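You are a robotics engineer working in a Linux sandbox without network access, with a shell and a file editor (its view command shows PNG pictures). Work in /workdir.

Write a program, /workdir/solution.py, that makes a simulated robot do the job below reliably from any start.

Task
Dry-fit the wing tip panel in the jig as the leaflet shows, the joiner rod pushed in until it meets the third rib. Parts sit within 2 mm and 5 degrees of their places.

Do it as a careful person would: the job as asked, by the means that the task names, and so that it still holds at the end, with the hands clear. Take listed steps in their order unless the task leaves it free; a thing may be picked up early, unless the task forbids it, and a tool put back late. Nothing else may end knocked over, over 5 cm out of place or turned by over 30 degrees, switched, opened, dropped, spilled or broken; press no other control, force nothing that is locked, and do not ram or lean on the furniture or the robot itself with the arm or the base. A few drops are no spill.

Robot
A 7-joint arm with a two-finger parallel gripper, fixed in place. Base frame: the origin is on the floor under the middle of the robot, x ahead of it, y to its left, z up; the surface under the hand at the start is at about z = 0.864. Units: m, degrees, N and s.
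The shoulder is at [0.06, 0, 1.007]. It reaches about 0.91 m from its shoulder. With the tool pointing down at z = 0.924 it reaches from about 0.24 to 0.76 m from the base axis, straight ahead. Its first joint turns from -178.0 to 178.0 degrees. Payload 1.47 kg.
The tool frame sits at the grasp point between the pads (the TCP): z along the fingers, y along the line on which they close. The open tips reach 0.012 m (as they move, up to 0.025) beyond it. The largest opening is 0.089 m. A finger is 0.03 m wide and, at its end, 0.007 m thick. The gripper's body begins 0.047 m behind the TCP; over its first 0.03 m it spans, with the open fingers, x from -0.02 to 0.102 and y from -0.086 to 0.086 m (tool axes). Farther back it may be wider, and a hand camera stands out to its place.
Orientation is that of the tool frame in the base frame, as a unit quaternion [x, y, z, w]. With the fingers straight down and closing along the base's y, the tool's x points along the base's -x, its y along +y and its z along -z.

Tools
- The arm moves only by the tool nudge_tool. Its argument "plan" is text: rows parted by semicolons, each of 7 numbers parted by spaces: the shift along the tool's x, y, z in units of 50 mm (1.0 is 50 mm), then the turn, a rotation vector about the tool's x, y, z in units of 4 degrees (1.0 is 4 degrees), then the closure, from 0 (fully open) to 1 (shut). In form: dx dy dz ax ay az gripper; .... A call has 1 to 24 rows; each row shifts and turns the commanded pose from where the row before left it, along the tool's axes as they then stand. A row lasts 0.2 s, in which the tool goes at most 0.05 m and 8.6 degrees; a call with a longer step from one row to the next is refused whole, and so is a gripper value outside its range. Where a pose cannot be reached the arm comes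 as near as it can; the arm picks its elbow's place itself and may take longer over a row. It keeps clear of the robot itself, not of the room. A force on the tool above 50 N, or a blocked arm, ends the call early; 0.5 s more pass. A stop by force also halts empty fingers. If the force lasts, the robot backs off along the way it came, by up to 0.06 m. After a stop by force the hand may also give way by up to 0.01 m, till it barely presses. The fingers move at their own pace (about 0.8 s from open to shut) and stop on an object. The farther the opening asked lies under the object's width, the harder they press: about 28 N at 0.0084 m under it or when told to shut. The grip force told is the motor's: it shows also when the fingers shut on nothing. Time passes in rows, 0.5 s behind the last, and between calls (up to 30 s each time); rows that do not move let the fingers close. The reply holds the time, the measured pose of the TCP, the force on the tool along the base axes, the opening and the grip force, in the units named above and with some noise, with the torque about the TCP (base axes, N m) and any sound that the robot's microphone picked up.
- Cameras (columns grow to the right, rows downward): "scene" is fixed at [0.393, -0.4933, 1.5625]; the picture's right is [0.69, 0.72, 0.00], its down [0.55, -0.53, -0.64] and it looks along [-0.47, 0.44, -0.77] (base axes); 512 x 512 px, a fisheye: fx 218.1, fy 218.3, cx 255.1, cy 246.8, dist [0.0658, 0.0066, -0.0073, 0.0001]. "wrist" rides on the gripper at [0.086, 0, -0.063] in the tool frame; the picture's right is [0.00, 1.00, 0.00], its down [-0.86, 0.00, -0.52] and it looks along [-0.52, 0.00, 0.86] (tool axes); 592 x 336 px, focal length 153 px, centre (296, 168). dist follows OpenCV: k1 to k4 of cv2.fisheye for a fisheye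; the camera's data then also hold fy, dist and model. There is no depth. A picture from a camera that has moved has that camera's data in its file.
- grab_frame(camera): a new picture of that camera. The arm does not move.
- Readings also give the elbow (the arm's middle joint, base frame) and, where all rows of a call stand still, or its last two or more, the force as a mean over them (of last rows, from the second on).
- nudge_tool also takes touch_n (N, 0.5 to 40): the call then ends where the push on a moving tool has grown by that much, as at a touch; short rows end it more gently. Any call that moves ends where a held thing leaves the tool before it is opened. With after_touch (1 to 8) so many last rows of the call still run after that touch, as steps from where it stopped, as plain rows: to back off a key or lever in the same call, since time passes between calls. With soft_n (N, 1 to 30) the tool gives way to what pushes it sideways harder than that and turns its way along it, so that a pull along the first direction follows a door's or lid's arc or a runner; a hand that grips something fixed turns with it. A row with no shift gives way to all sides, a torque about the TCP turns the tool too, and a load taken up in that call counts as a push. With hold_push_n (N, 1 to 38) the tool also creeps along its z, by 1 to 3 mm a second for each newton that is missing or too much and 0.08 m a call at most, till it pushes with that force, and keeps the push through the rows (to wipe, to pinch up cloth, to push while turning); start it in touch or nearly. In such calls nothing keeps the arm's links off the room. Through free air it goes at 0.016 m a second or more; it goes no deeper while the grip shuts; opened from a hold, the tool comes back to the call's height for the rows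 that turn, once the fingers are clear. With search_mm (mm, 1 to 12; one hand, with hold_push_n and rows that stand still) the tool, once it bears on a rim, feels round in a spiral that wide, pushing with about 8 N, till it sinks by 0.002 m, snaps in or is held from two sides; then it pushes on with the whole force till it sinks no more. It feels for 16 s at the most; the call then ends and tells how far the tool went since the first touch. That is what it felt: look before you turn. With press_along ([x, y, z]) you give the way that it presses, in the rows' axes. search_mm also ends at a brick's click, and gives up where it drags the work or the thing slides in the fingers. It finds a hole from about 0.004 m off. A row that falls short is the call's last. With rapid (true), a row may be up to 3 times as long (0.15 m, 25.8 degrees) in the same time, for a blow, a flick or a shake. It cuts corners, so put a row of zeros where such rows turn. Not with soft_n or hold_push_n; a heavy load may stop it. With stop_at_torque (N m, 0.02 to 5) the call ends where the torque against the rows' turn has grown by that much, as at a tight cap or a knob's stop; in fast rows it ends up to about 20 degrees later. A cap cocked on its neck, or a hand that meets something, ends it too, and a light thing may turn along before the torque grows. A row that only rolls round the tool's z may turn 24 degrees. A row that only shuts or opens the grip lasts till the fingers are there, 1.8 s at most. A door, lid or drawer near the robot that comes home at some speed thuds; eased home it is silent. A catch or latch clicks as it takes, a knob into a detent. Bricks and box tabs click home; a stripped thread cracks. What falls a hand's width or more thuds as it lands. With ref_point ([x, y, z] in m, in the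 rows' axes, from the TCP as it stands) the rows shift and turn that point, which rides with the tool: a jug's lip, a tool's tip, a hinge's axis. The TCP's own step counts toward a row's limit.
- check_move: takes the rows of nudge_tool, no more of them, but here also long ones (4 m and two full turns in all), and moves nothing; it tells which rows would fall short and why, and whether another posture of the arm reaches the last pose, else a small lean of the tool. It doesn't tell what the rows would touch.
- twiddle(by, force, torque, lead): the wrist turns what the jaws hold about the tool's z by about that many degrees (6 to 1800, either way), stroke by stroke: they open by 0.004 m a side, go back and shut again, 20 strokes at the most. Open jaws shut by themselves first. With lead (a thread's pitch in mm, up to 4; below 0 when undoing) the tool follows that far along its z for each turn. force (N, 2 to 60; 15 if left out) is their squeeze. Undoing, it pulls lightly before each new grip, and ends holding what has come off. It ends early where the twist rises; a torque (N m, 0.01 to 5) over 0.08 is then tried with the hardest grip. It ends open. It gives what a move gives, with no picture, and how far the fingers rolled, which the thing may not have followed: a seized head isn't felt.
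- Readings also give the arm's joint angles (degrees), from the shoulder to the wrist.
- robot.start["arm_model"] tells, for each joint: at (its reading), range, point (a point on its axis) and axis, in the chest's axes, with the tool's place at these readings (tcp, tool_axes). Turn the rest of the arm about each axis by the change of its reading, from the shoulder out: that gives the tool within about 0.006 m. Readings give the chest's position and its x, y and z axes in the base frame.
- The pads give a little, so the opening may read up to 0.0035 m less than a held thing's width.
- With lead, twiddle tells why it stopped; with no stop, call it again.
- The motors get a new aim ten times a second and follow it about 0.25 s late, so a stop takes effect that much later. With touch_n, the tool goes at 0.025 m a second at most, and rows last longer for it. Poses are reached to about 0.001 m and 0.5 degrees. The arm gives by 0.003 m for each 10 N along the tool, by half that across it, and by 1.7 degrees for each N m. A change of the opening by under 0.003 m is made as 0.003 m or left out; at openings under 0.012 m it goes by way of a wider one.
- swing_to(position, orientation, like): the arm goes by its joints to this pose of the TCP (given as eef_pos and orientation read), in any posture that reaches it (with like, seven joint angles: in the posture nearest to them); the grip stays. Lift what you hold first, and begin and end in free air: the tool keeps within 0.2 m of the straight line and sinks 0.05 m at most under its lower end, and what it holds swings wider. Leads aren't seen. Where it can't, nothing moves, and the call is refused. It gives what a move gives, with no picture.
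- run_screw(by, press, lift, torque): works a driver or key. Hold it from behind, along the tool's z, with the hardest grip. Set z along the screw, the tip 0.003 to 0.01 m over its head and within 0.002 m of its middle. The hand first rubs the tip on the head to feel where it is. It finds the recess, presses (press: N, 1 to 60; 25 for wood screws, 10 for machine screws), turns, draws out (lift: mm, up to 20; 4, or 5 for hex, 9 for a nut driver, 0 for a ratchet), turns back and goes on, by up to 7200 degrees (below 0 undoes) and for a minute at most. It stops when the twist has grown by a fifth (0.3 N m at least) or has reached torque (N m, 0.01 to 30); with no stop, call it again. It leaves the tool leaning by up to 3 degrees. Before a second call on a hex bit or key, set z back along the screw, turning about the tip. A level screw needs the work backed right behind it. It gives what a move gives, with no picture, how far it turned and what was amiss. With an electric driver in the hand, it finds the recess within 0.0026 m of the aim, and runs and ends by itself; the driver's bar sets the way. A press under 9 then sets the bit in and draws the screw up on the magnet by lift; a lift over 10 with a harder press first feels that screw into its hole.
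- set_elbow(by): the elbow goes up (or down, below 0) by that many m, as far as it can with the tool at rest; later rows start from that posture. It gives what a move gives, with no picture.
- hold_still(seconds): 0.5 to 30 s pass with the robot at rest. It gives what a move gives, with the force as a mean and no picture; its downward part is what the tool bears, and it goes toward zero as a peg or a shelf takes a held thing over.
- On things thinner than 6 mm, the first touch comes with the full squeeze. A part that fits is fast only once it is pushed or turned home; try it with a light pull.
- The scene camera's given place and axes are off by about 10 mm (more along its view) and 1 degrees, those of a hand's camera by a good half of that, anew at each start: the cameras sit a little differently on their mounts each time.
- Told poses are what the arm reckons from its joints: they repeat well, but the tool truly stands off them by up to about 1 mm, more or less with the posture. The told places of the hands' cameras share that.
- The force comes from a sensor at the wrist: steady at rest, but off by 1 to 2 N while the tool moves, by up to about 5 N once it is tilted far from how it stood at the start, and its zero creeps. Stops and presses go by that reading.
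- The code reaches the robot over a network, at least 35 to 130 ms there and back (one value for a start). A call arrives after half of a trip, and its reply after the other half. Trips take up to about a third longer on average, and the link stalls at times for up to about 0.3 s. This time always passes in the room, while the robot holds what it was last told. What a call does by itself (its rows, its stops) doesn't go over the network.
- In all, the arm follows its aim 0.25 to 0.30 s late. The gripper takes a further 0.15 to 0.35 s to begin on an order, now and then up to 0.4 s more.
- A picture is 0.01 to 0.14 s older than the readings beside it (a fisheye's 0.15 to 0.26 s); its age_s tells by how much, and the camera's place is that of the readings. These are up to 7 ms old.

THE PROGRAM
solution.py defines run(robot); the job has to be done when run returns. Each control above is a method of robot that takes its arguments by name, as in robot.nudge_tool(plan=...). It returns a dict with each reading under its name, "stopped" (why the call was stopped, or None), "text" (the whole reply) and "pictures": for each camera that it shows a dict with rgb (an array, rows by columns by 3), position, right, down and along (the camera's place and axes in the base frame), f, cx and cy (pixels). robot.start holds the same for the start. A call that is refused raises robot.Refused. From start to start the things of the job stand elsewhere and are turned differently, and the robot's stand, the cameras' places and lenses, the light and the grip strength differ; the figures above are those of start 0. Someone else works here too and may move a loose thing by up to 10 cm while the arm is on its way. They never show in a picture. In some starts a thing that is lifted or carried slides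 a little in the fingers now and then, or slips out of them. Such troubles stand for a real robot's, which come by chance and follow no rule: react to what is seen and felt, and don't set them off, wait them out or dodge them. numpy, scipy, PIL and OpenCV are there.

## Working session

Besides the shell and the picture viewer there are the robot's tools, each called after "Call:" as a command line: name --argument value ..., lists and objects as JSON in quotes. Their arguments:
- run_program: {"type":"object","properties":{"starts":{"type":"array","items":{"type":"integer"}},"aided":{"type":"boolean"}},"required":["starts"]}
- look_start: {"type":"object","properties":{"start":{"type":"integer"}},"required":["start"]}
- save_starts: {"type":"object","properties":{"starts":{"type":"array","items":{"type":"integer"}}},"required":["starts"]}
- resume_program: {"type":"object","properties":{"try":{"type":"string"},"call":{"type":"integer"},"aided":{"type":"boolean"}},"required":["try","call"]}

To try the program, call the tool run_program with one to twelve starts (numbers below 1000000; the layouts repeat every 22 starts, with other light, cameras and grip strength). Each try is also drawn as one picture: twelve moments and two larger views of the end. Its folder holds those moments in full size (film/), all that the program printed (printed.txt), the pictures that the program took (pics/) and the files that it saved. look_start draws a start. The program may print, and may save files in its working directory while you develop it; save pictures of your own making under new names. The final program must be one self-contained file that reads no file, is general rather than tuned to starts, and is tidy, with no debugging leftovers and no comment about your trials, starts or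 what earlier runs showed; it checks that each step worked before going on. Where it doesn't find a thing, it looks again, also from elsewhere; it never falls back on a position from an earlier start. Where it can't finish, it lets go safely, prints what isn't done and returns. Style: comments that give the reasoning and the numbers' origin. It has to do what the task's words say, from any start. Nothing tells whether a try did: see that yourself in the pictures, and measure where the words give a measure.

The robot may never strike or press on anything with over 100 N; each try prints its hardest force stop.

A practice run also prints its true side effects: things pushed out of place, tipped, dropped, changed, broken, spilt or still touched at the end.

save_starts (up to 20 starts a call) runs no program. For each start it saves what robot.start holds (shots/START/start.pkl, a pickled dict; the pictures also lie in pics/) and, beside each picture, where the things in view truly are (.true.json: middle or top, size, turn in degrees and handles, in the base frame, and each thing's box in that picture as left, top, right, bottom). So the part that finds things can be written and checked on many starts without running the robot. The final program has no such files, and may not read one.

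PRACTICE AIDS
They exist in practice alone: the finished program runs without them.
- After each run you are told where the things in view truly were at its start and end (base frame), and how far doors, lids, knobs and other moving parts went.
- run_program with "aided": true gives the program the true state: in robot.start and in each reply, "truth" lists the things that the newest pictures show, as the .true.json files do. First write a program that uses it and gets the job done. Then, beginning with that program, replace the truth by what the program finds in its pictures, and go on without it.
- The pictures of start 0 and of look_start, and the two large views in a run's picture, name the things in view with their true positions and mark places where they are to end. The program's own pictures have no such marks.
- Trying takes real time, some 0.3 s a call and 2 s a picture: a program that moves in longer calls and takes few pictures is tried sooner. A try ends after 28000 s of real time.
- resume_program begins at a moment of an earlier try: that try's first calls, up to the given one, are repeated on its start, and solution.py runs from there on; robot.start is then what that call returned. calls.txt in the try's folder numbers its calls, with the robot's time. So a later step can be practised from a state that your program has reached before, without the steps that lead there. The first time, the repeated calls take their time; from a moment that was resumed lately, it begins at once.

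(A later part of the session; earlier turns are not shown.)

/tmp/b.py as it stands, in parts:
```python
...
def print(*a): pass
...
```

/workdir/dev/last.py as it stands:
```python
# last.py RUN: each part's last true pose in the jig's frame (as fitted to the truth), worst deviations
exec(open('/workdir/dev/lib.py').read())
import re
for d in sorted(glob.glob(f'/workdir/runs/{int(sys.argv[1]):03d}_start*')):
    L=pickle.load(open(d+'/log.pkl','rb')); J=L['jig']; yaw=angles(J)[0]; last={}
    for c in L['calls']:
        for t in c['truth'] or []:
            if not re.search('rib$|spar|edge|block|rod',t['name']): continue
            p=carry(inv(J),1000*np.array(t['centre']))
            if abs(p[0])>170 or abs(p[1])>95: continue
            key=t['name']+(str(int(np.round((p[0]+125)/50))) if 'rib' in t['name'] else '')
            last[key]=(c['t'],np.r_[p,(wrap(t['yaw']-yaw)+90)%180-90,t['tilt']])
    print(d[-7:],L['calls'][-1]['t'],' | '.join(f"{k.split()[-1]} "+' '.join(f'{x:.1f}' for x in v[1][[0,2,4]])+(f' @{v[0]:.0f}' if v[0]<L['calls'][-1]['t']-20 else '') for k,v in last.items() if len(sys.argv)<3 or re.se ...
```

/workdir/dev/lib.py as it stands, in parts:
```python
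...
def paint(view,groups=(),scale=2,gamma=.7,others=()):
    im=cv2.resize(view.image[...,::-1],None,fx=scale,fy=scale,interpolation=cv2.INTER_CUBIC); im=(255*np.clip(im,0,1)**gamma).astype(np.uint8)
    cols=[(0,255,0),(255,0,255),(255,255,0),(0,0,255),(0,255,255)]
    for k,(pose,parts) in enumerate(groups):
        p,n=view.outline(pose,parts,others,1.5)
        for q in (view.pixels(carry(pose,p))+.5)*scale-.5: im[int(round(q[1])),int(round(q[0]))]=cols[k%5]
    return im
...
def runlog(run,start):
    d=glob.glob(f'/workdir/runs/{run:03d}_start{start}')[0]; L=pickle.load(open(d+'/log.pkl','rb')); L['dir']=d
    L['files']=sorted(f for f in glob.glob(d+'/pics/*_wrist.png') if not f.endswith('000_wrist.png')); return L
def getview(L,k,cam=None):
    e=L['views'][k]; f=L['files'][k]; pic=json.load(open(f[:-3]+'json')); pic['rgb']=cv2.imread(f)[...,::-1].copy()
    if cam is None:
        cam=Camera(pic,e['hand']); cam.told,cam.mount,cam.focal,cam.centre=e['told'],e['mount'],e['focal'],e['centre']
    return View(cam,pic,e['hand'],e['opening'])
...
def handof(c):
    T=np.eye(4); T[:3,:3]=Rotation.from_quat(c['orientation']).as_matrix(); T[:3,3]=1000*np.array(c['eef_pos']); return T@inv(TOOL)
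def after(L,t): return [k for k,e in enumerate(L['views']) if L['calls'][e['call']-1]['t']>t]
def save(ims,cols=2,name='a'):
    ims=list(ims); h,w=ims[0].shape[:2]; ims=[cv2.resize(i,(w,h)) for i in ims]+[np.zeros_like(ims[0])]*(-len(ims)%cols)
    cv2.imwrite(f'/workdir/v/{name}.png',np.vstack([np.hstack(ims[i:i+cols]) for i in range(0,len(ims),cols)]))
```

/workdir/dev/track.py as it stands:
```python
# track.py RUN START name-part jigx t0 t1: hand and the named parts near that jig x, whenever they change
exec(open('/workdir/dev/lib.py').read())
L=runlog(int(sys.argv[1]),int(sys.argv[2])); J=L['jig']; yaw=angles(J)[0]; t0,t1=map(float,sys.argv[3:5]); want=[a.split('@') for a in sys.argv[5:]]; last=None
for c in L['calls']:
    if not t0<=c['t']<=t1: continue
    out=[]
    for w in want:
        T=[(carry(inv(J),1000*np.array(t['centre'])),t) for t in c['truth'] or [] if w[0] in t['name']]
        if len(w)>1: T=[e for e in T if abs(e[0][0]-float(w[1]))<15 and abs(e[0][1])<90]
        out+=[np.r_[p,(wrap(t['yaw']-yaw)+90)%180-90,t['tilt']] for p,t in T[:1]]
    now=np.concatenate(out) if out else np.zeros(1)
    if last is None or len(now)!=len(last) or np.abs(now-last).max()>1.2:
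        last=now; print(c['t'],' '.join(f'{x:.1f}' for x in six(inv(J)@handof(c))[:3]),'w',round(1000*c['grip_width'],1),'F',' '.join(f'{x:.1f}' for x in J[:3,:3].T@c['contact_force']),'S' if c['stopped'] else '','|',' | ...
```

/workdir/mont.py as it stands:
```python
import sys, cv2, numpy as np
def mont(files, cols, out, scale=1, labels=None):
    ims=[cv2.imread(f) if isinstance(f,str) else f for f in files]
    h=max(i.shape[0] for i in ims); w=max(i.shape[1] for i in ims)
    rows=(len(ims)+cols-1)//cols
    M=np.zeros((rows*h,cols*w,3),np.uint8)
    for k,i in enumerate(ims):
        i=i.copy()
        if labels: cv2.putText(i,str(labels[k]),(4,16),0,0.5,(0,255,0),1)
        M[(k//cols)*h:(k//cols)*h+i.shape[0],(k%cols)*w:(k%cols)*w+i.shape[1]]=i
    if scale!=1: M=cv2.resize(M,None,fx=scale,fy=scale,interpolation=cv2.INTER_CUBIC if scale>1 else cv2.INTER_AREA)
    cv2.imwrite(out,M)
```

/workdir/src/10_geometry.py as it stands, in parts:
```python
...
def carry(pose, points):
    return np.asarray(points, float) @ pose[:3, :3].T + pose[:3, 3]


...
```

```bash
cd /workdir; python3 dev/track.py 45 101 1400 2050 'dowel' 'rib@-125' 'outer rib@75' 'outer rib@125'| cut -c1-220 | head -70; python3 dev/last.py 45 'dowel|rib' | grep -A12 101 | head -20
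```

```text
1400.2 145.1 52.6 59.0 w 0.0 F 0.6 -0.0 -0.4  | 5.8 -224.6 2.9 5.0 13.0 | -124.9 -10.3 12.9 -0.0 0.0 | 75.3 -9.7 12.9 -0.0 0.0 | 124.8 -9.8 12.9 -0.0 0.0
1421.3 -33.3 -226.3 23.3 w 5.6 F -0.1 -0.5 -1.1  | 5.1 -223.9 28.9 5.0 13.0 | -124.9 -10.3 12.9 -0.0 0.0 | 75.3 -9.7 12.9 -0.0 0.0 | 124.8 -9.8 12.9 -0.0 0.0
1422.3 -32.1 -226.7 34.0 w 5.6 F 0.4 -0.4 -1.0  | 7.2 -226.1 38.9 3.0 13.0 | -124.9 -10.3 12.9 -0.0 0.0 | 75.3 -9.7 12.9 -0.0 0.0 | 124.8 -9.8 12.9 -0.0 0.0
1423.9 -32.2 -226.7 34.0 w 20.1 F 0.4 -0.5 -0.9  | 5.1 -231.0 -3.1 11.0 56.0 | -124.9 -10.3 12.9 -0.0 0.0 | 75.3 -9.7 12.9 -0.0 0.0 | 124.8 -9.8 12.9 -0.0 0.0
1780.7 9.8 -232.2 -11.9 w 5.6 F 0.6 -0.8 -0.4  | 5.1 -232.4 -2.1 9.0 62.0 | -124.9 -10.3 12.9 -0.0 0.0 | 75.3 -9.7 12.9 -0.0 0.0 | 124.8 -9.8 12.9 -0.0 0.0
1782.1 9.5 -232.4 13.4 w 5.6 F 0.4 -0.6 -0.8  | 5.1 -232.4 22.9 9.0 62.0 | -124.9 -10.3 12.9 -0.0 0.0 | 75.3 -9.7 12.9 -0.0 0.0 | 124.8 -9.8 12.9 -0.0 0.0
1783.1 9.5 -232.3 58.0 w 5.6 F 0.4 -0.6 -0.9  | 5.1 -232.4 67.9 9.0 62.0 | -124.9 -10.3 12.9 -0.0 0.0 | 75.3 -9.7 12.9 -0.0 0.0 | 124.8 -9.8 12.9 -0.0 0.0
1784.0 5.6 -224.5 58.2 w 5.6 F 0.6 -0.4 -0.3  | 1.6 -224.6 67.9 6.0 62.0 | -124.9 -10.3 12.9 -0.0 0.0 | 75.3 -9.7 12.9 -0.0 0.0 | 124.8 -9.8 12.9 -0.0 0.0
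1786.3 5.9 -224.7 16.8 w 5.6 F 0.4 -0.2 -0.5  | 2.3 -225.3 26.9 6.0 62.0 | -124.9 -10.3 12.9 -0.0 0.0 | 75.3 -9.7 12.9 -0.0 0.0 | 124.8 -9.8 12.9 -0.0 0.0
1788.8 5.8 -224.4 -5.4 w 5.6 F 0.5 -0.4 -0.6 S | 1.6 -224.6 3.9 6.0 59.0 | -124.9 -10.3 12.9 -0.0 0.0 | 75.3 -9.7 12.9 -0.0 0.0 | 124.8 -9.8 12.9 -0.0 0.0
1790.3 5.9 -224.6 -5.6 w 14.9 F 0.8 -0.4 -0.6  | 1.6 -221.8 3.9 6.0 65.0 | -124.9 -10.3 12.9 -0.0 0.0 | 75.3 -9.7 12.9 -0.0 0.0 | 124.8 -9.8 12.9 -0.0 0.0
1907.1 -34.7 -223.7 -1.5 w 5.6 F 0.7 -0.4 -0.6  | 2.3 -222.5 3.9 4.0 65.0 | -124.9 -10.3 12.9 -0.0 0.0 | 75.3 -9.7 12.9 -0.0 0.0 | 124.8 -9.8 12.9 -0.0 0.0
1908.5 -34.2 -224.0 23.3 w 5.6 F 0.8 -0.5 -1.0  | 2.3 -222.5 28.9 4.0 65.0 | -124.9 -10.3 12.9 -0.0 0.0 | 75.3 -9.7 12.9 -0.0 0.0 | 124.8 -9.8 12.9 -0.0 0.0
1909.3 -34.8 -225.2 58.3 w 5.6 F 0.9 -0.4 -0.6  | 2.3 -223.9 63.9 4.0 65.0 | -124.9 -10.3 12.9 -0.0 0.0 | 75.3 -9.7 12.9 -0.0 0.0 | 124.8 -9.8 12.9 -0.0 0.0
1910.8 -50.9 -73.2 58.3 w 5.6 F 0.4 -0.6 -0.1  | -13.9 -73.3 63.9 -0.0 77.0 | -124.9 -10.3 12.9 -0.0 0.0 | 75.3 -9.7 12.9 -0.0 0.0 | 124.8 -9.8 12.9 -0.0 0.0
1912.5 -50.3 -73.4 30.1 w 5.6 F 0.1 -0.6 -0.5  | -13.9 -73.3 35.9 -0.0 77.0 | -124.9 -10.3 12.9 -0.0 0.0 | 75.3 -9.7 12.9 -0.0 0.0 | 124.8 -9.8 12.9 -0.0 0.0
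1913.6 -51.3 -73.4 23.2 w 5.6 F 0.5 -0.6 -0.3  | -15.3 -73.3 28.9 -0.0 77.0 | -124.9 -10.3 12.9 -0.0 0.0 | 75.3 -9.7 12.9 -0.0 0.0 | 124.8 -9.8 12.9 -0.0 0.0
1915.1 -51.3 -73.0 16.1 w 5.6 F 0.6 -0.5 -0.2 S | -14.6 -72.6 21.9 -0.0 77.0 | -125.6 -9.6 12.9 -0.0 0.0 | 75.3 -9.7 12.9 -0.0 0.0 | 124.8 -9.8 12.9 -0.0 0.0
1919.0 -51.5 -75.0 15.9 w 5.6 F 0.7 -0.1 -0.1  | -15.3 -74.7 21.9 -0.0 77.0 | -124.9 -8.9 12.9 -0.0 0.0 | 75.3 -9.7 12.9 -0.0 0.0 | 124.8 -9.8 12.9 -0.0 0.0
1920.0 -51.8 -73.4 15.8 w 5.6 F 0.3 -1.0 1.3  | -15.3 -73.3 20.9 -0.0 77.0 | -124.9 -8.9 12.9 -0.0 0.0 | 75.3 -9.7 12.9 -0.0 0.0 | 124.8 -9.8 12.9 -0.0 0.0
1923.4 -48.6 -73.8 14.7 w 5.6 F 0.5 -0.2 -0.4  | -12.5 -73.3 19.9 -0.0 77.0 | -124.9 -8.9 12.9 -0.0 0.0 | 75.3 -9.7 12.9 -0.0 0.0 | 124.8 -9.8 12.9 -0.0 0.0
1924.8 -54.2 -73.1 15.0 w 5.6 F 0.9 -0.6 0.2  | -18.1 -73.3 19.9 -0.0 77.0 | -124.9 -8.9 12.9 -0.0 0.0 | 75.3 -9.7 12.9 -0.0 0.0 | 124.8 -9.8 12.9 -0.0 0.0
1925.8 -51.8 -73.1 14.9 w 5.6 F 0.2 -0.8 -0.2  | -15.3 -73.3 19.9 -0.0 77.0 | -124.9 -8.9 12.9 -0.0 0.0 | 75.3 -9.7 12.9 -0.0 1.0 | 124.8 -9.8 12.9 -0.0 0.0
1934.2 -51.5 -73.1 13.0 w 5.6 F 1.0 -0.4 1.6  | -15.3 -73.3 17.9 -0.0 77.0 | -124.9 -8.9 12.9 -0.0 0.0 | 75.3 -9.7 12.9 -0.0 0.0 | 125.5 -10.5 12.9 -0.0 0.0
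1938.2 -51.2 -75.3 12.1 w 5.6 F 1.0 1.8 0.4  | -14.6 -75.4 16.9 -0.0 77.0 | -124.9 -10.3 12.9 -0.0 0.0 | 75.3 -11.1 12.9 -0.0 1.0 | 125.5 -10.5 12.9 -0.0 0.0
1939.6 -51.9 -72.9 11.9 w 5.6 F 0.7 -0.4 0.5 S | -15.3 -73.3 16.9 -0.0 77.0 | -124.9 -8.9 12.9 -0.0 0.0 | 75.3 -9.7 12.9 -0.0 1.0 | 124.8 -9.8 12.9 -0.0 0.0
1944.3 -52.0 -72.9 11.8 w 16.8 F 0.5 -0.6 -0.2  | -15.3 -73.3 15.9 -0.0 65.0 | -124.9 -8.9 12.9 -0.0 0.0 | 75.3 -9.7 12.9 -0.0 0.0 | 124.8 -9.8 12.9 -0.0 0.0
1953.1 -100.0 -71.1 22.3 w 0.0 F 0.8 -0.4 0.2 S | -15.3 -73.3 15.9 -0.0 65.0 | -124.9 -8.9 12.9 -0.0 0.0 | 75.3 -9.7 14.9 -1.0 2.0 | 124.8 -9.8 12.9 -0.0 0.0
1955.4 -99.8 -69.5 22.3 w 0.0 F 0.7 -0.7 2.4  | -15.3 -73.3 15.9 -0.0 79.0 | -124.9 -8.9 12.9 -0.0 0.0 | 75.3 -9.7 14.9 -1.0 2.0 | 124.8 -9.8 12.9 -0.0 0.0
1956.8 -100.1 -72.9 21.9 w 0.0 F 1.6 -0.4 1.8  | -15.3 -74.7 15.9 -0.0 48.0 | -124.9 -10.3 12.9 -0.0 0.0 | 75.3 -11.1 19.9 -1.0 7.0 | 124.8 -9.8 12.9 -0.0 0.0
1957.8 -100.1 -71.8 22.0 w 0.0 F 1.5 -0.8 2.6  | -15.3 -74.7 15.9 -0.0 59.0 | -124.9 -10.3 12.9 -0.0 0.0 | 75.3 -11.1 19.9 -1.0 7.0 | 124.8 -9.8 12.9 -0.0 0.0
1958.9 -100.3 -71.2 22.1 w 0.0 F 0.8 -0.6 0.7 S | -16.0 -74.0 15.9 -0.0 66.0 | -125.6 -9.6 12.9 -0.0 0.0 | 75.3 -11.1 19.9 -1.0 7.0 | 124.8 -9.8 12.9 -0.0 0.0
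1961.2 -98.8 -71.4 21.8 w 0.0 F -0.4 -1.0 1.9  | -14.6 -74.0 15.9 -0.0 65.0 | -125.6 -9.6 12.9 -0.0 0.0 | 75.3 -11.1 19.9 -0.0 7.0 | 124.8 -9.8 12.9 -0.0 0.0
1962.7 -100.0 -70.9 22.0 w 0.0 F 2.5 -1.5 2.6  | -16.0 -74.0 15.9 -0.0 65.0 | -124.9 -8.9 12.9 -0.0 0.0 | 75.3 -11.1 19.9 -1.0 7.0 | 124.8 -9.8 12.9 -0.0 0.0
1963.7 -100.1 -70.9 21.9 w 0.0 F 0.2 -0.9 2.1  | -16.0 -74.0 15.9 -0.0 63.0 | -124.9 -8.9 12.9 -0.0 0.0 | 75.3 -11.1 19.9 -1.0 7.0 | 124.8 -9.8 12.9 -0.0 0.0
1966.0 -100.2 -71.8 47.1 w 0.0 F 0.6 -0.2 -0.6  | -16.0 -74.0 15.9 -0.0 61.0 | -124.9 -8.9 12.9 -0.0 0.0 | 75.3 -9.7 16.9 -1.0 3.0 | 124.8 -9.8 12.9 -0.0 0.0
1973.8 100.1 -70.8 13.3 w 0.0 F 0.8 -0.4 0.0 S | -13.9 -73.3 32.9 -1.0 65.0 | -124.9 -8.9 12.9 -0.0 0.0 | 75.3 -11.1 19.9 -3.0 7.0 | 124.8 -9.8 12.9 -0.0 0.0
1975.0 100.0 -71.7 38.7 w 0.0 F 0.8 -0.5 -0.4  | -16.0 -74.0 15.9 -0.0 62.0 | -124.9 -8.9 12.9 -0.0 0.0 | 76.0 -10.4 16.9 -2.0 4.0 | 124.8 -9.8 12.9 -0.0 0.0
1983.2 -50.2 -73.0 9.8 w 5.6 F 0.8 -0.1 0.0  | -16.7 -74.7 15.9 -0.0 64.0 | -125.6 -9.6 12.9 -0.0 0.0 | 76.0 -10.4 16.9 -2.0 3.0 | 124.8 -9.8 12.9 -0.0 0.0
1984.6 -50.4 -73.2 34.7 w 5.6 F 0.7 -0.6 -0.6  | -16.7 -74.7 40.9 -0.0 64.0 | -124.9 -10.3 12.9 -0.0 0.0 | 76.0 -10.4 16.9 -1.0 3.0 | 124.8 -9.8 12.9 -0.0 0.0
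1985.5 -50.0 -73.9 57.9 w 5.6 F 0.6 -0.4 -0.2  | -16.0 -75.4 63.9 -0.0 64.0 | -124.9 -10.3 12.9 -0.0 0.0 | 76.0 -10.4 16.9 -1.0 3.0 | 124.8 -9.8 12.9 -0.0 0.0
1986.7 -50.5 -74.4 59.1 w 5.6 F 0.5 -0.6 -0.3  | -16.7 -74.7 65.9 -0.0 76.0 | -124.9 -10.3 12.9 -0.0 0.0 | 76.0 -10.4 16.9 -1.0 3.0 | 124.8 -9.8 12.9 -0.0 0.0
1988.4 -50.5 -74.4 30.1 w 5.6 F 1.0 -0.3 -0.2  | -16.7 -74.7 36.9 -0.0 76.0 | -124.9 -10.3 12.9 -0.0 0.0 | 76.0 -10.4 16.9 -1.0 3.0 | 124.8 -9.8 12.9 -0.0 0.0
1989.5 -50.9 -73.3 22.7 w 5.6 F 0.8 -0.3 -0.2  | -16.7 -73.3 28.9 -0.0 76.0 | -124.9 -10.3 12.9 -0.0 0.0 | 76.0 -10.4 16.9 -1.0 3.0 | 124.8 -9.8 12.9 -0.0 0.0
1991.4 -51.0 -73.7 9.8 w 5.6 F 0.6 -1.4 0.8 S | -17.4 -74.0 15.9 -0.0 75.0 | -124.9 -10.3 12.9 -0.0 0.0 | 76.0 -10.4 16.9 -1.0 4.0 | 124.8 -9.8 12.9 -0.0 0.0
1993.1 -51.0 -73.7 9.8 w 16.8 F 0.7 -0.8 -0.1  | -17.4 -74.0 15.9 -0.0 61.0 | -124.9 -10.3 12.9 -0.0 0.0 | 76.0 -10.4 16.9 -1.0 4.0 | 124.8 -9.8 12.9 -0.0 0.0
2001.0 -99.9 -70.9 22.6 w 0.0 F 0.9 -0.5 0.0 S | -17.4 -74.0 15.9 -0.0 66.0 | -124.9 -10.3 12.9 -0.0 0.0 | 75.3 -11.1 19.9 -1.0 7.0 | 124.8 -9.8 12.9 -0.0 0.0
2003.3 -100.4 -69.5 22.7 w 0.0 F 0.6 -0.4 1.9  | -17.4 -74.0 15.9 -0.0 79.0 | -124.9 -10.3 12.9 -0.0 0.0 | 75.3 -11.1 19.9 -1.0 7.0 | 124.8 -9.8 12.9 -0.0 0.0
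2004.8 -100.5 -73.1 22.4 w 0.0 F 1.3 -0.6 1.7  | -17.4 -75.4 15.9 -0.0 42.0 | -124.9 -10.3 12.9 -0.0 0.0 | 75.3 -11.1 19.9 -1.0 7.0 | 124.8 -9.8 12.9 -0.0 0.0
2005.8 -100.2 -71.5 22.5 w 0.0 F 0.9 -0.9 2.4  | -17.4 -74.0 15.9 -0.0 57.0 | -124.9 -10.3 12.9 -0.0 0.0 | 75.3 -11.1 19.9 -1.0 7.0 | 124.8 -9.8 12.9 -0.0 0.0
2007.0 -100.2 -71.0 22.7 w 0.0 F 0.8 -0.3 0.6 S | -17.4 -74.0 15.9 -0.0 64.0 | -124.9 -10.3 12.9 -0.0 0.0 | 75.3 -11.1 19.9 -1.0 7.0 | 124.8 -9.8 12.9 -0.0 0.0
2009.3 -98.6 -70.5 22.2 w 0.0 F -0.5 -0.6 2.1  | -16.0 -74.0 15.9 -0.0 68.0 | -124.9 -10.3 12.9 -0.0 0.0 | 75.3 -11.1 19.9 1.0 8.0 | 124.8 -9.8 12.9 -0.0 0.0
2010.8 -99.8 -70.7 22.6 w 0.0 F 2.5 -0.9 2.5  | -17.4 -74.0 15.9 -0.0 65.0 | -124.9 -10.3 12.9 -0.0 0.0 | 75.3 -11.1 19.9 -1.0 7.0 | 124.8 -9.8 12.9 -0.0 0.0
2014.1 -100.4 -71.8 47.6 w 0.0 F 0.8 -0.1 -0.4  | -17.4 -74.0 15.9 -0.0 62.0 | -124.9 -10.3 12.9 -0.0 0.0 | 75.3 -9.7 16.9 -1.0 3.0 | 124.8 -9.8 12.9 -0.0 0.0
2021.7 100.5 -70.9 13.3 w 0.0 F 1.0 -0.7 0.2 S | -14.6 -75.4 32.9 -0.0 62.0 | -124.9 -10.3 12.9 -0.0 0.0 | 75.3 -11.1 19.9 -2.0 7.0 | 124.8 -9.8 12.9 -0.0 0.0
2023.0 100.1 -71.5 38.5 w 0.0 F 0.8 -0.5 -0.6  | -17.4 -74.0 15.9 -0.0 62.0 | -124.9 -10.3 12.9 -0.0 0.0 | 75.3 -9.7 16.9 -1.0 4.0 | 124.8 -9.8 12.9 -0.0 0.0
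2031.4 -50.1 -72.9 10.2 w 5.6 F 1.1 -0.5 -0.6  | -17.4 -74.0 15.9 -0.0 65.0 | -124.9 -10.3 12.9 -0.0 0.0 | 75.3 -9.7 16.9 -1.0 4.0 | 124.8 -9.8 12.9 -0.0 0.0
2032.8 -50.5 -73.5 35.0 w 5.6 F 0.8 -0.3 -0.4  | -18.1 -74.7 40.9 1.0 65.0 | -124.9 -10.3 12.9 -0.0 0.0 | 74.6 -10.4 16.9 -0.0 7.0 | 124.8 -9.8 12.9 -0.0 0.0
2033.6 -50.1 -73.4 58.4 w 5.6 F 1.0 -0.3 -0.5  | -17.4 -74.0 63.9 1.0 65.0 | -124.9 -10.3 12.9 -0.0 0.0 | 74.6 -10.4 16.9 -0.0 7.0 | 124.8 -9.8 12.9 -0.0 0.0
2034.7 -50.0 -74.1 58.6 w 5.6 F 0.6 -0.6 -0.2  | -17.4 -74.0 64.9 -0.0 77.0 | -124.9 -10.3 12.9 -0.0 0.0 | 74.6 -10.4 16.9 -0.0 7.0 | 124.8 -9.8 12.9 -0.0 0.0
2036.5 -50.2 -74.4 30.6 w 5.6 F 0.7 -0.6 -0.3  | -17.4 -74.0 36.9 -0.0 77.0 | -124.9 -10.3 12.9 -0.0 0.0 | 74.6 -10.4 16.9 -0.0 7.0 | 124.8 -9.8 12.9 -0.0 0.0
2037.5 -50.6 -73.8 22.7 w 5.6 F 0.6 -0.4 0.1  | -17.4 -74.0 28.9 -0.0 77.0 | -124.9 -10.3 12.9 -0.0 0.0 | 74.6 -10.4 16.9 -0.0 7.0 | 124.8 -9.8 12.9 -0.0 0.0
2039.5 -50.4 -73.4 10.2 w 5.6 F 0.8 -0.6 0.3 S | -18.1 -73.3 15.9 -0.0 77.0 | -124.9 -10.3 12.9 -0.0 0.0 | 75.3 -9.7 14.9 -0.0 2.0 | 124.8 -9.8 12.9 -0.0 0.0
2041.1 -50.5 -73.4 10.3 w 16.8 F 0.8 -0.3 -0.3  | -17.4 -74.0 16.9 -0.0 65.0 | -124.9 -10.3 12.9 -0.0 0.0 | 75.3 -9.7 12.9 -0.0 1.0 | 124.8 -9.8 12.9 -0.0 0.0
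2049.8 -100.5 -70.6 22.5 w 0.0 F -0.2 -0.5 1.6  | -17.4 -74.0 15.9 -0.0 71.0 | -124.9 -10.3 12.9 -0.0 0.0 | 75.3 -9.7 13.9 -0.0 1.0 | 124.8 -9.8 12.9 -0.0 0.0
tart101 2350.6 rib0 -125.6 12.9 0.0 | rib1 -74.6 12.9 0.0 | rib2 -25.1 12.9 0.0 | rib3 25.1 12.9 0.0 | rib4 76.0 16.9 3.0 | rib5 124.8 12.9 0.0 | dowel -18.8 15.9 147.0
tart102 1341.6 rib0 -124.5 12.1 0.0 | rib1 -74.3 12.1 0.0 | rib2 -24.1 12.1 0.0 | rib3 25.4 12.1 0.0 | rib4 74.9 12.1 0.0 | rib5 125.1 12.1 0.0 | dowel -11.2 12.1 65.0
tart103 1135.7 rib0 -125.4 12.7 0.0 | rib1 -75.9 12.7 0.0 | rib2 -25.0 12.7 0.0 | rib3 24.5 12.7 0.0 | rib4 73.3 16.7 3.0 | rib5 124.9 12.7 1.0 | dowel -11.5 12.7 13.0
start94 1335.6 rib0 -125.4 11.4 0.0 | rib1 -75.9 11.4 0.0 | rib2 -25.0 11.4 0.0 | rib3 24.5 11.4 0.0 | rib4 74.0 11.4 0.0 | rib5 124.9 11.4 1.0 | dowel -11.7 11.4 13.0
start95 2520.2 rib0 -124.8 13.5 0.0 | rib1 -74.6 13.5 0.0 | rib2 -25.1 13.5 0.0 | rib3 25.1 13.5 0.0 | rib4 75.4 13.5 0.0 | rib5 124.9 13.5 0.0
start96 1547.7 rib0 -124.0 12.7 0.0 | rib1 -73.8 12.7 0.0 | rib2 -24.3 12.7 0.0 | rib3 25.2 12.7 0.0 | rib4 76.1 12.7 0.0 | rib5 125.6 12.7 0.0 | dowel -11.6 12.7 13.0
start97 1143.7 rib0 -125.1 12.7 0.0 | rib1 -74.2 12.7 0.0 | rib2 -24.7 12.7 0.0 | rib3 24.8 12.7 0.0 | rib4 75.7 12.7 0.0 | rib5 125.2 12.7 0.0 | dowel -11.3 12.7 13.0
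start98 1591.0 rib0 -124.4 12.8 0.0 | rib1 -74.2 12.8 0.0 | rib2 -24.0 12.8 0.0 | rib3 25.5 12.8 0.0 | rib4 75.0 12.8 0.0 | rib5 125.2 12.8 0.0 | dowel -10.7 12.8 13.0
start99 1867.4 rib0 -123.4 12.8 0.0 | rib1 -73.9 12.8 0.0 | rib2 -24.4 12.8 0.0 | rib3 25.8 12.8 0.0 | rib4 75.3 12.8 0.0 | rib5 125.5 12.8 0.0 | dowel -11.1 12.8 38.0
```

```bash
cd /workdir; cat > /tmp/a.py <<'EOF'
exec(open('/workdir/dev/lib.py').read())
ims=[]
for run,st,t in ((45,103,1072.8),(45,101,1912.4)):
    L=runlog(run,st); k=after(L,t)[0]; v=getview(L,k)
    ims.append(paint(v,[],scale=2,gamma=.8))
save(ims,1)
EOF
python3 /tmp/a.py
```

```text
(no output)
```

View /workdir/v/a.png

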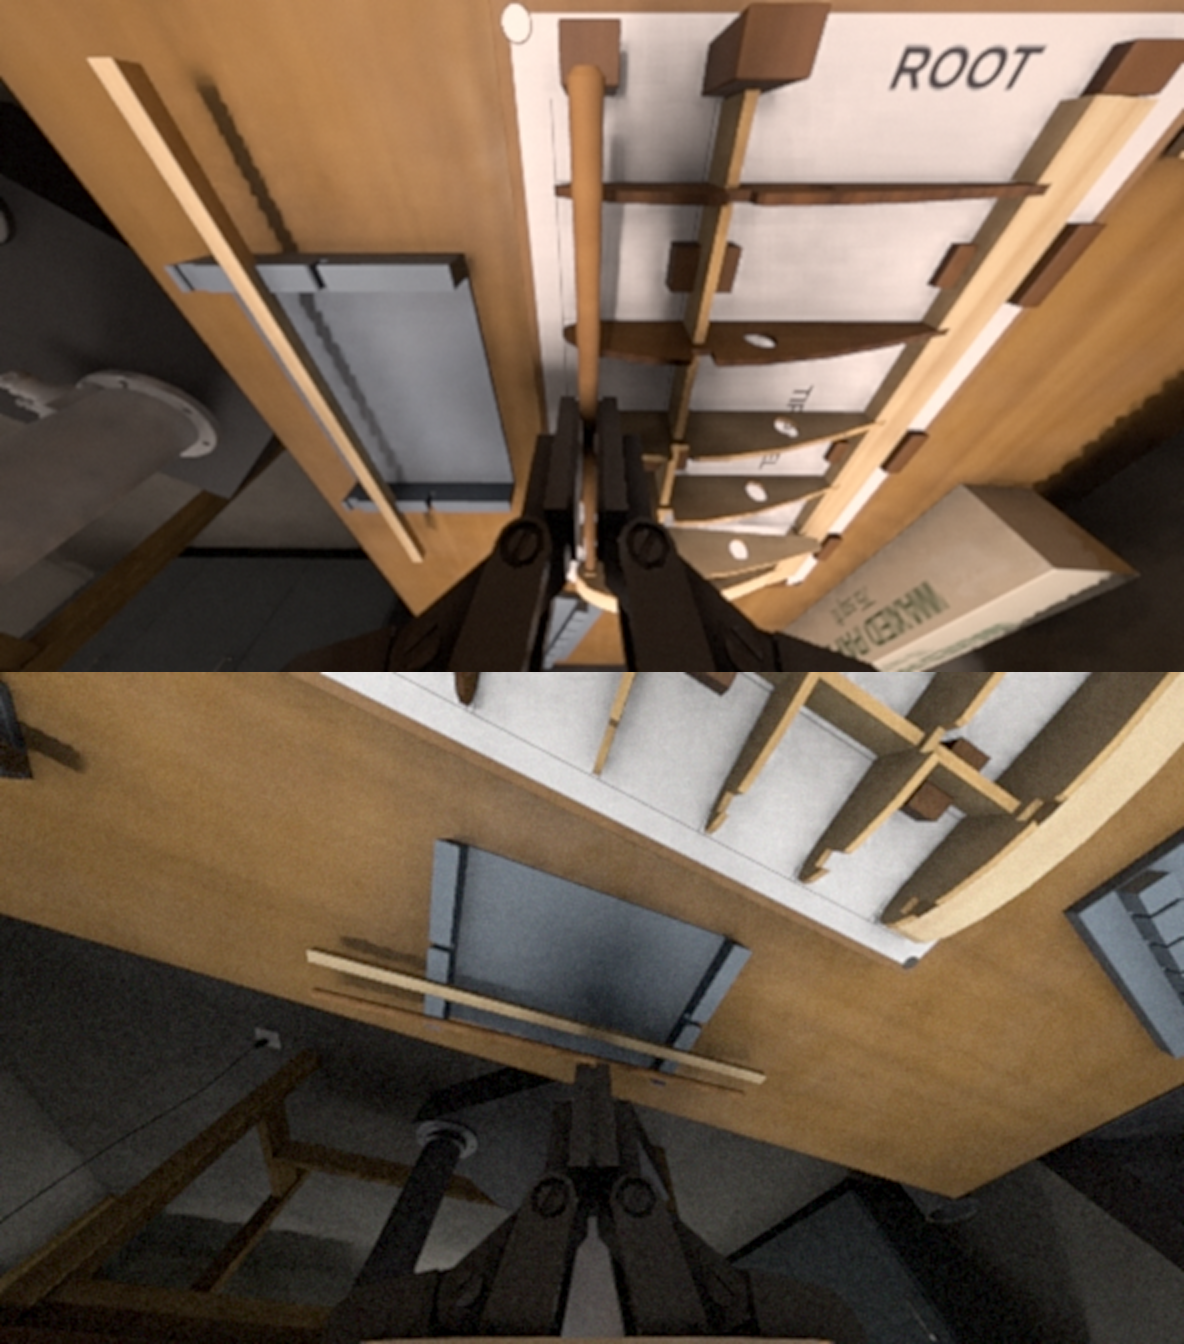

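```bash
cd /workdir; grep -v elbow runs/045_start97/notes.txt | sed -n '/KEEP cap/,$p' | cut -c1-150 | head -50; python3 dev/track.py 45 97 1000 1200 'joiner rod' 'joiner rest' | cut -c1-200 | head -30
```

```text
KEEP cap t 1036.2
   spotted joiner rest []
   spotted joiner rest []
   spotted joiner rest [0.43 0.59 0.83]
joiner rod stand [ 0.53  0.19 -0.62  0.08 -0.01 -0.39] 0.77
   part [ 0.52  0.05  0.13  0.01 -0.02  0.01] 0.91
   grip 10.0 [ 0.1  0.  -0.4] [-0.04  0.15 -0.61 -0.08 -0.21 -0.14]
DROPPED the joiner rod slipped out of the fingers
  look over [-262.38 -105.38   63.8   166.41    0.      0.  ] t 1069.9 search 4
   stand [-0.56 -1.67 -0.29 -0.34 -0.03 -0.1 ] 0.68
   part [ 4.94  1.83 -0.5   0.01  0.1   0.01] 0.87
joiner rod stand [-0.03  1.61 -0.49  0.11 -0.18 -0.46] 0.8
   part [ 5.58  0.11 -0.16  0.04  0.04 -0.01] 0.92
   grip 20.8 [-0.1  0.   0.4] [ 0.24 -0.26  4.24 -0.24  0.16  0.04]
joiner rod stand [ 0.34 -0.27 -0.51 -0.04 -0.01 -0.45] 0.81
   part [ 5.46  0.09 -0.21  0.01 -0.04 -0.01] 0.94
  look over [-263.79 -104.63    2.58  166.22    0.      0.  ] t 1091.2 search 5
   stand [-0.26 -0.72 -0.83  0.68  0.03  0.03] 0.7
   part [ 4.92  0.95  0.32 -0.81 -0.29  0.01] 0.86
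   grip 20.8 [ 0.  -0.2  0.6] [ 0.73 -0.02  4.21 -0.18 -0.11 -0.2 ]
joiner rod stand [-0.33  0.83 -0.65 -0.62 -0.14 -0.37] 0.78
   part [5.67 0.05 0.1  0.   0.02 0.  ] 0.92
   grip 20.8 [ 0.1 -0.1  0.3] [-0.01 -0.4   4.34  0.04  0.1  -0.06]
joiner rod stand [ 0.78 -0.44 -0.7   0.09  0.   -0.43] 0.8
   part [ 5.7   0.1  -0.18  0.07  0.13 -0.01] 0.99
  look over [-264.13 -104.22    2.42  166.43    0.      0.  ] t 1126.3 search 6
   stand [-0.23 -0.09 -1.06  0.28  0.05  0.04] 0.68
   part [ 5.    0.76  0.3  -0.48 -0.27 -0.  ] 0.87
   grip 20.8 [-0.1  0.1  0.3] [ 0.45 -0.52  4.36 -0.1  -0.3   0.17]
Traceback (most recent call last):
  File "solution.py", line 1742, in run
    if not job.install(step): print('PRESS AGAIN'); job.press_again(done[1:], 2)
           ~~~~~~~~~~~^^^^^^
  File "solution.py", line 1577, in install
    self.fetch(part)
    ~~~~~~~~~~^^^^^^
  File "solution.py", line 1541, in fetch
    self.pick(part)
    ~~~~~~~~~^^^^^^
  File "solution.py", line 997, in pick
    raise Trouble(f"the fingers did not get hold of the {part.name}")
<run_path>.Trouble: the fingers did not get hold of the joiner rod

1000.6 -50.4 -33.7 25.3 w 6.4 F 0.2 -0.6 0.1 S | -258.8 -106.5 3.7 -14.0 13.0 | -258.8 -105.1 -7.3 -14.0 0.0
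1029.2 99.7 -33.1 58.9 w 0.0 F -0.1 0.3 -0.7  | -258.8 -106.5 3.7 -14.0 13.0
1039.0 13.7 -238.7 153.7 w 88.4 F -0.1 0.1 -0.5  | -258.8 -106.5 3.7 -14.0 13.0 | -258.8 -105.1 -7.3 -14.0 0.0
1042.2 256.5 -138.1 154.3 w 88.4 F -0.1 0.4 0.2  | -258.8 -106.5 3.7 -14.0 13.0
1045.8 -238.0 -169.1 153.4 w 88.4 F -0.4 0.1 -0.7  | -258.8 -106.5 3.7 -14.0 13.0 | -258.8 -105.1 -7.3 -14.0 0.0
1062.4 -197.8 -120.7 22.3 w 10.0 F -0.1 0.1 -0.6  | -258.8 -106.5 28.7 -14.0 12.0 | -258.0 -105.8 -7.3 -14.0 0.0
1063.6 -201.8 -119.8 38.8 w 10.0 F -0.2 0.4 -0.6  | -263.0 -105.1 45.7 -14.0 12.0 | -258.0 -105.8 -7.3 -14.0 0.0
1065.4 -201.8 -119.8 38.8 w 24.4 F 0.1 0.2 -0.4  | -263.0 -105.1 3.7 -14.0 13.0 | -258.0 -105.8 -7.3 -14.0 0.0
```

```bash
cd /workdir; grep -v elbow runs/045_start95/notes.txt | sed -n '/KEEP block/,$p' | cut -c1-150 | grep -v "  stand\|  part" | head -40; t=$(grep "KEEP block" runs/045_start95/notes.txt | awk '{print $4}'); python3 dev/track.py 45 95 $t 2600 'dowel' 'stick rest' | cut -c1-200 | head -30
```

```text
KEEP block t 871.8
leading edge dowel stand [ 0.4   0.57 -0.95  0.14 -0.03  0.2 ] 0.75
   grip 5.5 [ 0.2 -0.1  0.8] [ 0.56  0.8   0.04  0.11  0.09 -0.04]
DROPPED the leading edge dowel slipped out of the fingers
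  look over [  -6.83 -236.01   62.98    1.74    0.      0.  ] t 893.6 search 3
   seek [  -6.83 -236.01   62.98    1.74   -0.03   12.15] 0.22
   seek [  -6.83 -236.01   62.98    1.74   -0.03   12.15] 0.22
   seek [  -6.83 -236.01   62.98    1.74   -0.03   12.15] 0.22
  look over [  -8.22 -237.54    3.81    1.15    0.      0.  ] t 898.7 search 4
   seek [  -6.83 -236.01   62.98    1.74   -0.03   12.15] 0.22
   seek [  -6.83 -236.01   62.98    1.74   -0.03   12.15] 0.22
   seek [  -6.83 -236.01   62.98    1.74   -0.03   12.15] 0.22
  look over [  -6.83 -236.01   62.98 -178.26    0.      0.  ] t 932.0 search 5
   seek [  -6.83 -236.01   62.98    1.74   -0.03   12.15] 0.22
   seek [  -6.83 -236.01   62.98    1.74   -0.03   12.15] 0.22
   seek [  -6.83 -236.01   62.98    1.74   -0.03   12.15] 0.22
  look over [  -9.56 -146.05   62.98    1.74    0.      0.  ] t 965.2 search 6
   seek [  -6.83 -236.01   62.98    1.74   -0.03   12.15] 0.22
   seek [  -6.83 -236.01   62.98    1.74   -0.03   12.15] 0.22
   seek [ -21.86 -242.69    2.78   -0.57    0.53   -0.  ] 0.25
  look over [ -21.86 -242.69    2.78   -0.57    0.      0.  ] t 998.1 search 7
   seek [ -21.86 -242.69    2.78   -0.57    0.53   -0.  ] 0.25
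   seek [ -21.86 -242.69    2.78   -0.57    0.53   -0.  ] 0.25
   seek [ -21.86 -242.69    2.78   -0.57    0.53   -0.  ] 0.25
  look over [  -4.1  -325.97   62.98    1.74    0.      0.  ] t 1032.7 search 8
   seek [ -21.86 -242.69    2.78   -0.57    0.53   -0.  ] 0.25
   seek [ -21.86 -242.69    2.78   -0.57    0.53   -0.  ] 0.25
   seek [ -21.86 -242.69    2.78   -0.57    0.53   -0.  ] 0.25
  look over [  -6.83 -236.01   62.98   91.74    0.      0.  ] t 1067.1 search 9
   seek [ -21.86 -242.69    2.78   -0.57    0.53   -0.  ] 0.25
   seek [ -21.86 -242.69    2.78   -0.57    0.53   -0.  ] 0.25
   seek [ -21.86 -242.69    2.78   -0.57    0.53   -0.  ] 0.25
  look over [  -6.83 -236.01   62.98  -88.26    0.      0.  ] t 1100.3 search 10
   seek [ -21.86 -242.69    2.78   -0.57    0.53   -0.  ] 0.25
   seek [ -21.86 -242.69    2.78   -0.57    0.53   -0.  ] 0.25
   seek [ -21.86 -242.69    2.78   -0.57    0.53   -0.  ] 0.25
   grab [ 0.    0.   -3.84 -0.    0.    0.  ] 18.0 0
   grip 0.0 [ 0.2 -0.4  0.7] [-0.5   0.3  -2.45 -0.06 -0.21  0.09]
  look over [ -21.86 -242.69    2.78   -0.57    0.      0.  ] t 1176.3 search 11
   seek [ -21.86 -242.69    2.78   -0.57    0.53   -0.  ] 0.22
871.8 145.1 51.5 58.2 w 0.0 F 0.4 -0.3 0.5  | -9.2 -238.0 3.5 0.9 13.0 | -9.8 -193.4 -6.5 0.9 0.0
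885.7 -47.9 -237.7 22.1 w 5.5 F 0.4 -0.1 0.7  | -9.2 -238.0 28.5 0.9 14.0 | -9.8 -193.4 -6.5 0.9 0.0
886.9 -47.5 -235.7 43.3 w 5.5 F 0.4 0.1 0.1  | -8.5 -235.8 49.5 1.9 14.0 | -9.8 -193.4 -6.5 0.9 0.0
888.8 -47.5 -235.8 43.3 w 20.0 F 0.5 -0.1 0.2  | -152.4 -454.1 -876.5 15.9 77.0 | -9.8 -193.4 -6.5 0.9 0.0
890.2 -47.0 -236.1 58.1 w 0.0 F 0.5 0.1 0.6  | -151.7 -454.8 -876.5 15.9 90.0 | -9.8 -193.4 -6.5 0.9 0.0
```

```bash
cd /workdir; cat > dev/events.py <<'EOF'
# events.py RUN...: true in-hand jumps in free air, with time since the grip
exec(open('/workdir/dev/lib.py').read())
import os
total=0
for run in sys.argv[1:]:
  for d in sorted(glob.glob(f'/workdir/runs/{int(run):03d}_start*'),key=lambda d:int(d.split('start')[1])):
    if not os.path.exists(d+'/log.pkl'): continue
    n=int(d.split('start')[1]); L=runlog(int(run),n); base=None
    if 'jig' not in L: continue
    J=L['jig']; prevw=1
    for k,c in enumerate(L['calls']):
        h=handof(c); T=c.get('truth') or []; closed=c['grasp_force']>8 and c['grip_width']>.0015
        if closed and base is None:
            near=[t for t in T if any(w in t['name'] for w in ('spar','edge','rib','block','rod')) and 'holder' not in t['name'] and 'rest' not in t['name']]
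            def dd(t):
                q=carry(inv(h),1000*np.array(t['centre'])); return abs(q[1])*4+abs(q[0])*.3+abs(q[2])*.3
            if near:
                t=min(near,key=dd); last=carry(inv(h),1000*np.array(t['centre'])); base=(t['name'],last,c['t'],h[2,3],c['grip_width'],k); total+=1; done=False
        elif base is not None:
            if c['grip_width']>base[4]+.004 and c['grasp_force']<8: base=None; continue
            same=[carry(inv(h),1000*np.array(t['centre'])) for t in T if t['name']==base[0]]
            if same and not done:
                q=min(same,key=lambda q:norm(q-last))
                if norm(q-last)>2.0 and h[2,3]>base[3]+3 and k-base[5]<=5:
                    print(run,n,base[0][:18],'dt %.1f'%(c['t']-base[2]),'call',k-base[5],'up %.0f'%(h[2,3]-base[3]),'jump',q-last,'w',c['grip_width'],'F',c['grasp_force']); 
                last=q
            if c['grip_width']<.0015: base=None
print(total)
EOF
python3 dev/events.py 29 30 31 32 33 34 35 36 37 39 2>&1 | cut -c1-200
```

```text
30 46 slotted main spar dt 1.4 call 1 up 26 jump [ 0.34  0.23 -2.5 ] w 0.0027 F 19.1
30 46 slotted main spar dt 7.6 call 3 up 74 jump [ 0.48 -0.01 -5.31] w 0.0181 F 21.6
30 46 slotted main spar dt 11.8 call 5 up 18 jump [ 0.15 -0.86  3.4 ] w 0.0184 F 21.9
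31 38 slotted main spar dt 1.5 call 1 up 22 jump [ 0.45  3.12 -1.97] w 0.0032 F 18.5
31 38 bored root rib dt 7.8 call 3 up 57 jump [ 0.69  0.01 -2.1 ] w 0.0028 F 19.5
31 41 slotted main spar dt 1.5 call 1 up 22 jump [-0.95  2.49 -0.67] w 0.0031 F 25.0
31 47 bored root rib dt 1.4 call 1 up 22 jump [ 0.1  -3.85 -2.21] w 0.0032 F 18.2
33 38 bored root rib dt 1.4 call 1 up 26 jump [ -1.58  -1.05 -12.72] w 0.0028 F 19.6
33 38 bored root rib dt 9.3 call 4 up 8 jump [-0.4   1.47  2.22] w 0.012 F 21.8
34 38 bored root rib dt 2.3 call 2 up 57 jump [  2.87  12.53 -64.34] w 0.0 F 17.4
34 40 slotted main spar dt 2.5 call 2 up 32 jump [ 0.44 -0.08 -5.55] w 0.0028 F 19.5
34 40 slotted main spar dt 1.4 call 1 up 25 jump [  0.32  -0.54 -24.6 ] w 0.0 F 18.0
34 40 outer rib dt 5.1 call 3 up 58 jump [ 0.17 -0.09 -2.  ] w 0.0028 F 19.6
35 51 slotted tip block dt 8.1 call 3 up 60 jump [ 0.88 -0.77 -1.71] w 0.0196 F 20.9
35 53 outer rib dt 5.6 call 3 up 63 jump [-1.07 -0.15 -2.34] w 0.0031 F 24.5
35 53 slotted tip block dt 7.7 call 3 up 60 jump [-1.17 -1.77 -3.64] w 0.0197 F 27.3
35 56 notched trailing e dt 2.2 call 2 up 59 jump [ 1.11  0.34 -5.6 ] w 0.026 F 0.1
35 56 notched trailing e dt 2.9 call 3 up 58 jump [ -3.3   11.88 -52.22] w 0.0 F 21.8
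35 56 bored root rib dt 5.3 call 3 up 61 jump [-0.48 -0.02 -3.17] w 0.0028 F 24.5
35 56 outer rib dt 1.4 call 1 up 26 jump [ -2.5   -0.97 -15.91] w 0.0028 F 24.3
35 56 outer rib dt 4.1 call 3 up 62 jump [  3.35  86.44 -56.87] w 0.0 F 21.8
35 56 slotted tip block dt 8.0 call 3 up 64 jump [-0.35  0.28 -3.99] w 0.0196 F 26.6
35 59 outer rib dt 4.6 call 3 up 62 jump [-0.28  0.57 -2.08] w 0.0031 F 25.0
35 59 slotted tip block dt 9.4 call 3 up 62 jump [ 0.74  0.44 -2.24] w 0.0195 F 28.3
36 53 slotted tip block dt 8.3 call 3 up 61 jump [-0.95 -1.05 -2.02] w 0.0197 F 27.5
36 56 carbon joiner rod dt 7.8 call 3 up 62 jump [ 1.65  1.26 -0.04] w 0.0101 F 26.8
36 59 slotted main spar dt 2.3 call 2 up 53 jump [  1.7    5.83 -51.96] w 0.0 F 14.2
36 59 slotted tip block dt 2.5 call 2 up 60 jump [-0.13 -0.31 -3.62] w 0.0195 F 27.7
36 59 slotted tip block dt 9.8 call 5 up 63 jump [ 0.38  0.27 -1.96] w 0.0195 F 27.9
37 63 bored root rib dt 1.5 call 1 up 25 jump [-1.07  0.53 -3.36] w 0.0029 F 24.8
37 63 outer rib dt 2.3 call 2 up 60 jump [-0.23  0.26 -4.63] w 0.0032 F 24.9
37 64 slotted main spar dt 4.0 call 3 up 53 jump [-12.54  28.28 -43.36] w 0.0 F 16.9
37 64 bored root rib dt 8.0 call 4 up 45 jump [-0.58 -0.14 -4.26] w 0.0028 F 17.7
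37 64 outer rib dt 5.8 call 3 up 62 jump [-1.27 -0.2  -3.42] w 0.0032 F 18.0
37 65 notched trailing e dt 4.0 call 3 up 59 jump [ 0.06  0.75 -2.  ] w 0.026 F 28.4
37 65 slotted tip block dt 6.8 call 3 up 64 jump [ 0.81 -0.6  -3.99] w 0.0195 F 27.9
37 66 slotted tip block dt 3.8 call 3 up 46 jump [-46.03 -30.76 -49.29] w 0.0 F 22.9
37 67 bored root rib dt 1.7 call 1 up 26 jump [-1.01  0.11 -3.38] w 0.0027 F 25.9
37 67 bored root rib dt 7.2 call 3 up 61 jump [-2.4  -1.   -2.32] w 0.0027 F 25.2
37 67 outer rib dt 5.0 call 3 up 62 jump [-1.04 -0.8  -2.98] w 0.0032 F 24.9
37 67 outer rib dt 6.1 call 3 up 61 jump [-0.94 -0.64 -1.99] w 0.0032 F 25.3
37 67 slotted tip block dt 8.1 call 3 up 58 jump [ 0.07 -2.42 -0.57] w 0.0196 F 27.7
37 68 slotted tip block dt 5.7 call 3 up 48 jump [-1.92 -0.92  0.5 ] w 0.0196 F 20.7
37 71 outer rib dt 2.2 call 2 up 61 jump [ 0.73  0.57 -2.46] w 0.0032 F 24.8
37 71 outer rib dt 5.1 call 3 up 61 jump [-0.72  1.07 -2.42] w 0.0032 F 24.8
37 72 notched trailing e dt 4.3 call 3 up 58 jump [-0.83 -0.09 -9.26] w 0.0259 F 28.4
37 72 notched trailing e dt 6.8 call 4 up 13 jump [ 0.63 -0.09  3.84] w 0.0259 F 28.1
37 73 bored root rib dt 2.1 call 2 up 61 jump [-0.86  0.15 -2.69] w 0.0029 F 25.3
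37 73 leading edge dowel dt 3.8 call 3 up 61 jump [ 11.28  46.43 -50.63] w 0.0 F 17.0
39 75 outer rib dt 4.4 call 3 up 60 jump [-0.03 -0.07 -2.13] w 0.0031 F 25.3
39 75 outer rib dt 5.2 call 3 up 59 jump [-0.09  0.15 -2.45] w 0.0031 F 24.8
39 75 slotted tip block dt 9.3 call 3 up 60 jump [ 0.01  0.82 -2.  ] w 0.0195 F 28.1
39 75 carbon joiner rod dt 7.1 call 3 up 62 jump [-0.97  0.83 -2.19] w 0.0096 F 28.0
39 78 bored root rib dt 5.3 call 3 up 61 jump [-0.26 -0.5  -2.5 ] w 0.0029 F 25.2
39 78 slotted tip block dt 6.8 call 3 up 62 jump [-0.11 -0.35 -4.28] w 0.0194 F 28.2
39 80 carbon joiner rod dt 7.0 call 3 up 61 jump [ 2.01 -0.06  0.16] w 0.01 F 27.5
39 82 bored root rib dt 1.4 call 1 up 25 jump [ -3.01  -0.07 -17.14] w 0.0032 F 25.6
39 82 slotted tip block dt 11.1 call 4 up 62 jump [-0.43  0.9  -3.66] w 0.0196 F 27.5
39 82 slotted tip block dt 3.6 call 3 up 47 jump [ 20.8  -17.9  -47.65] w 0.0 F 22.5
39 83 bored root rib dt 5.2 call 3 up 61 jump [-1.14 -0.34 -3.86] w 0.0027 F 18.2
39 83 slotted tip block dt 8.3 call 5 up 41 jump [-0.17 -0.3  -2.01] w 0.0195 F 21.1
39 85 bored root rib dt 5.1 call 3 up 60 jump [-0.16  0.31 -2.31] w 0.0029 F 19.1
39 85 outer rib dt 2.2 call 2 up 61 jump [ 0.01 -0.44 -2.54] w 0.0032 F 19.1
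39 85 outer rib dt 4.3 call 3 up 62 jump [-0.71  0.59 -1.92] w 0.0032 F 18.7
39 85 outer rib dt 1.7 call 1 up 26 jump [ -3.18   0.79 -26.15] w 0.0 F 18.0
789
```

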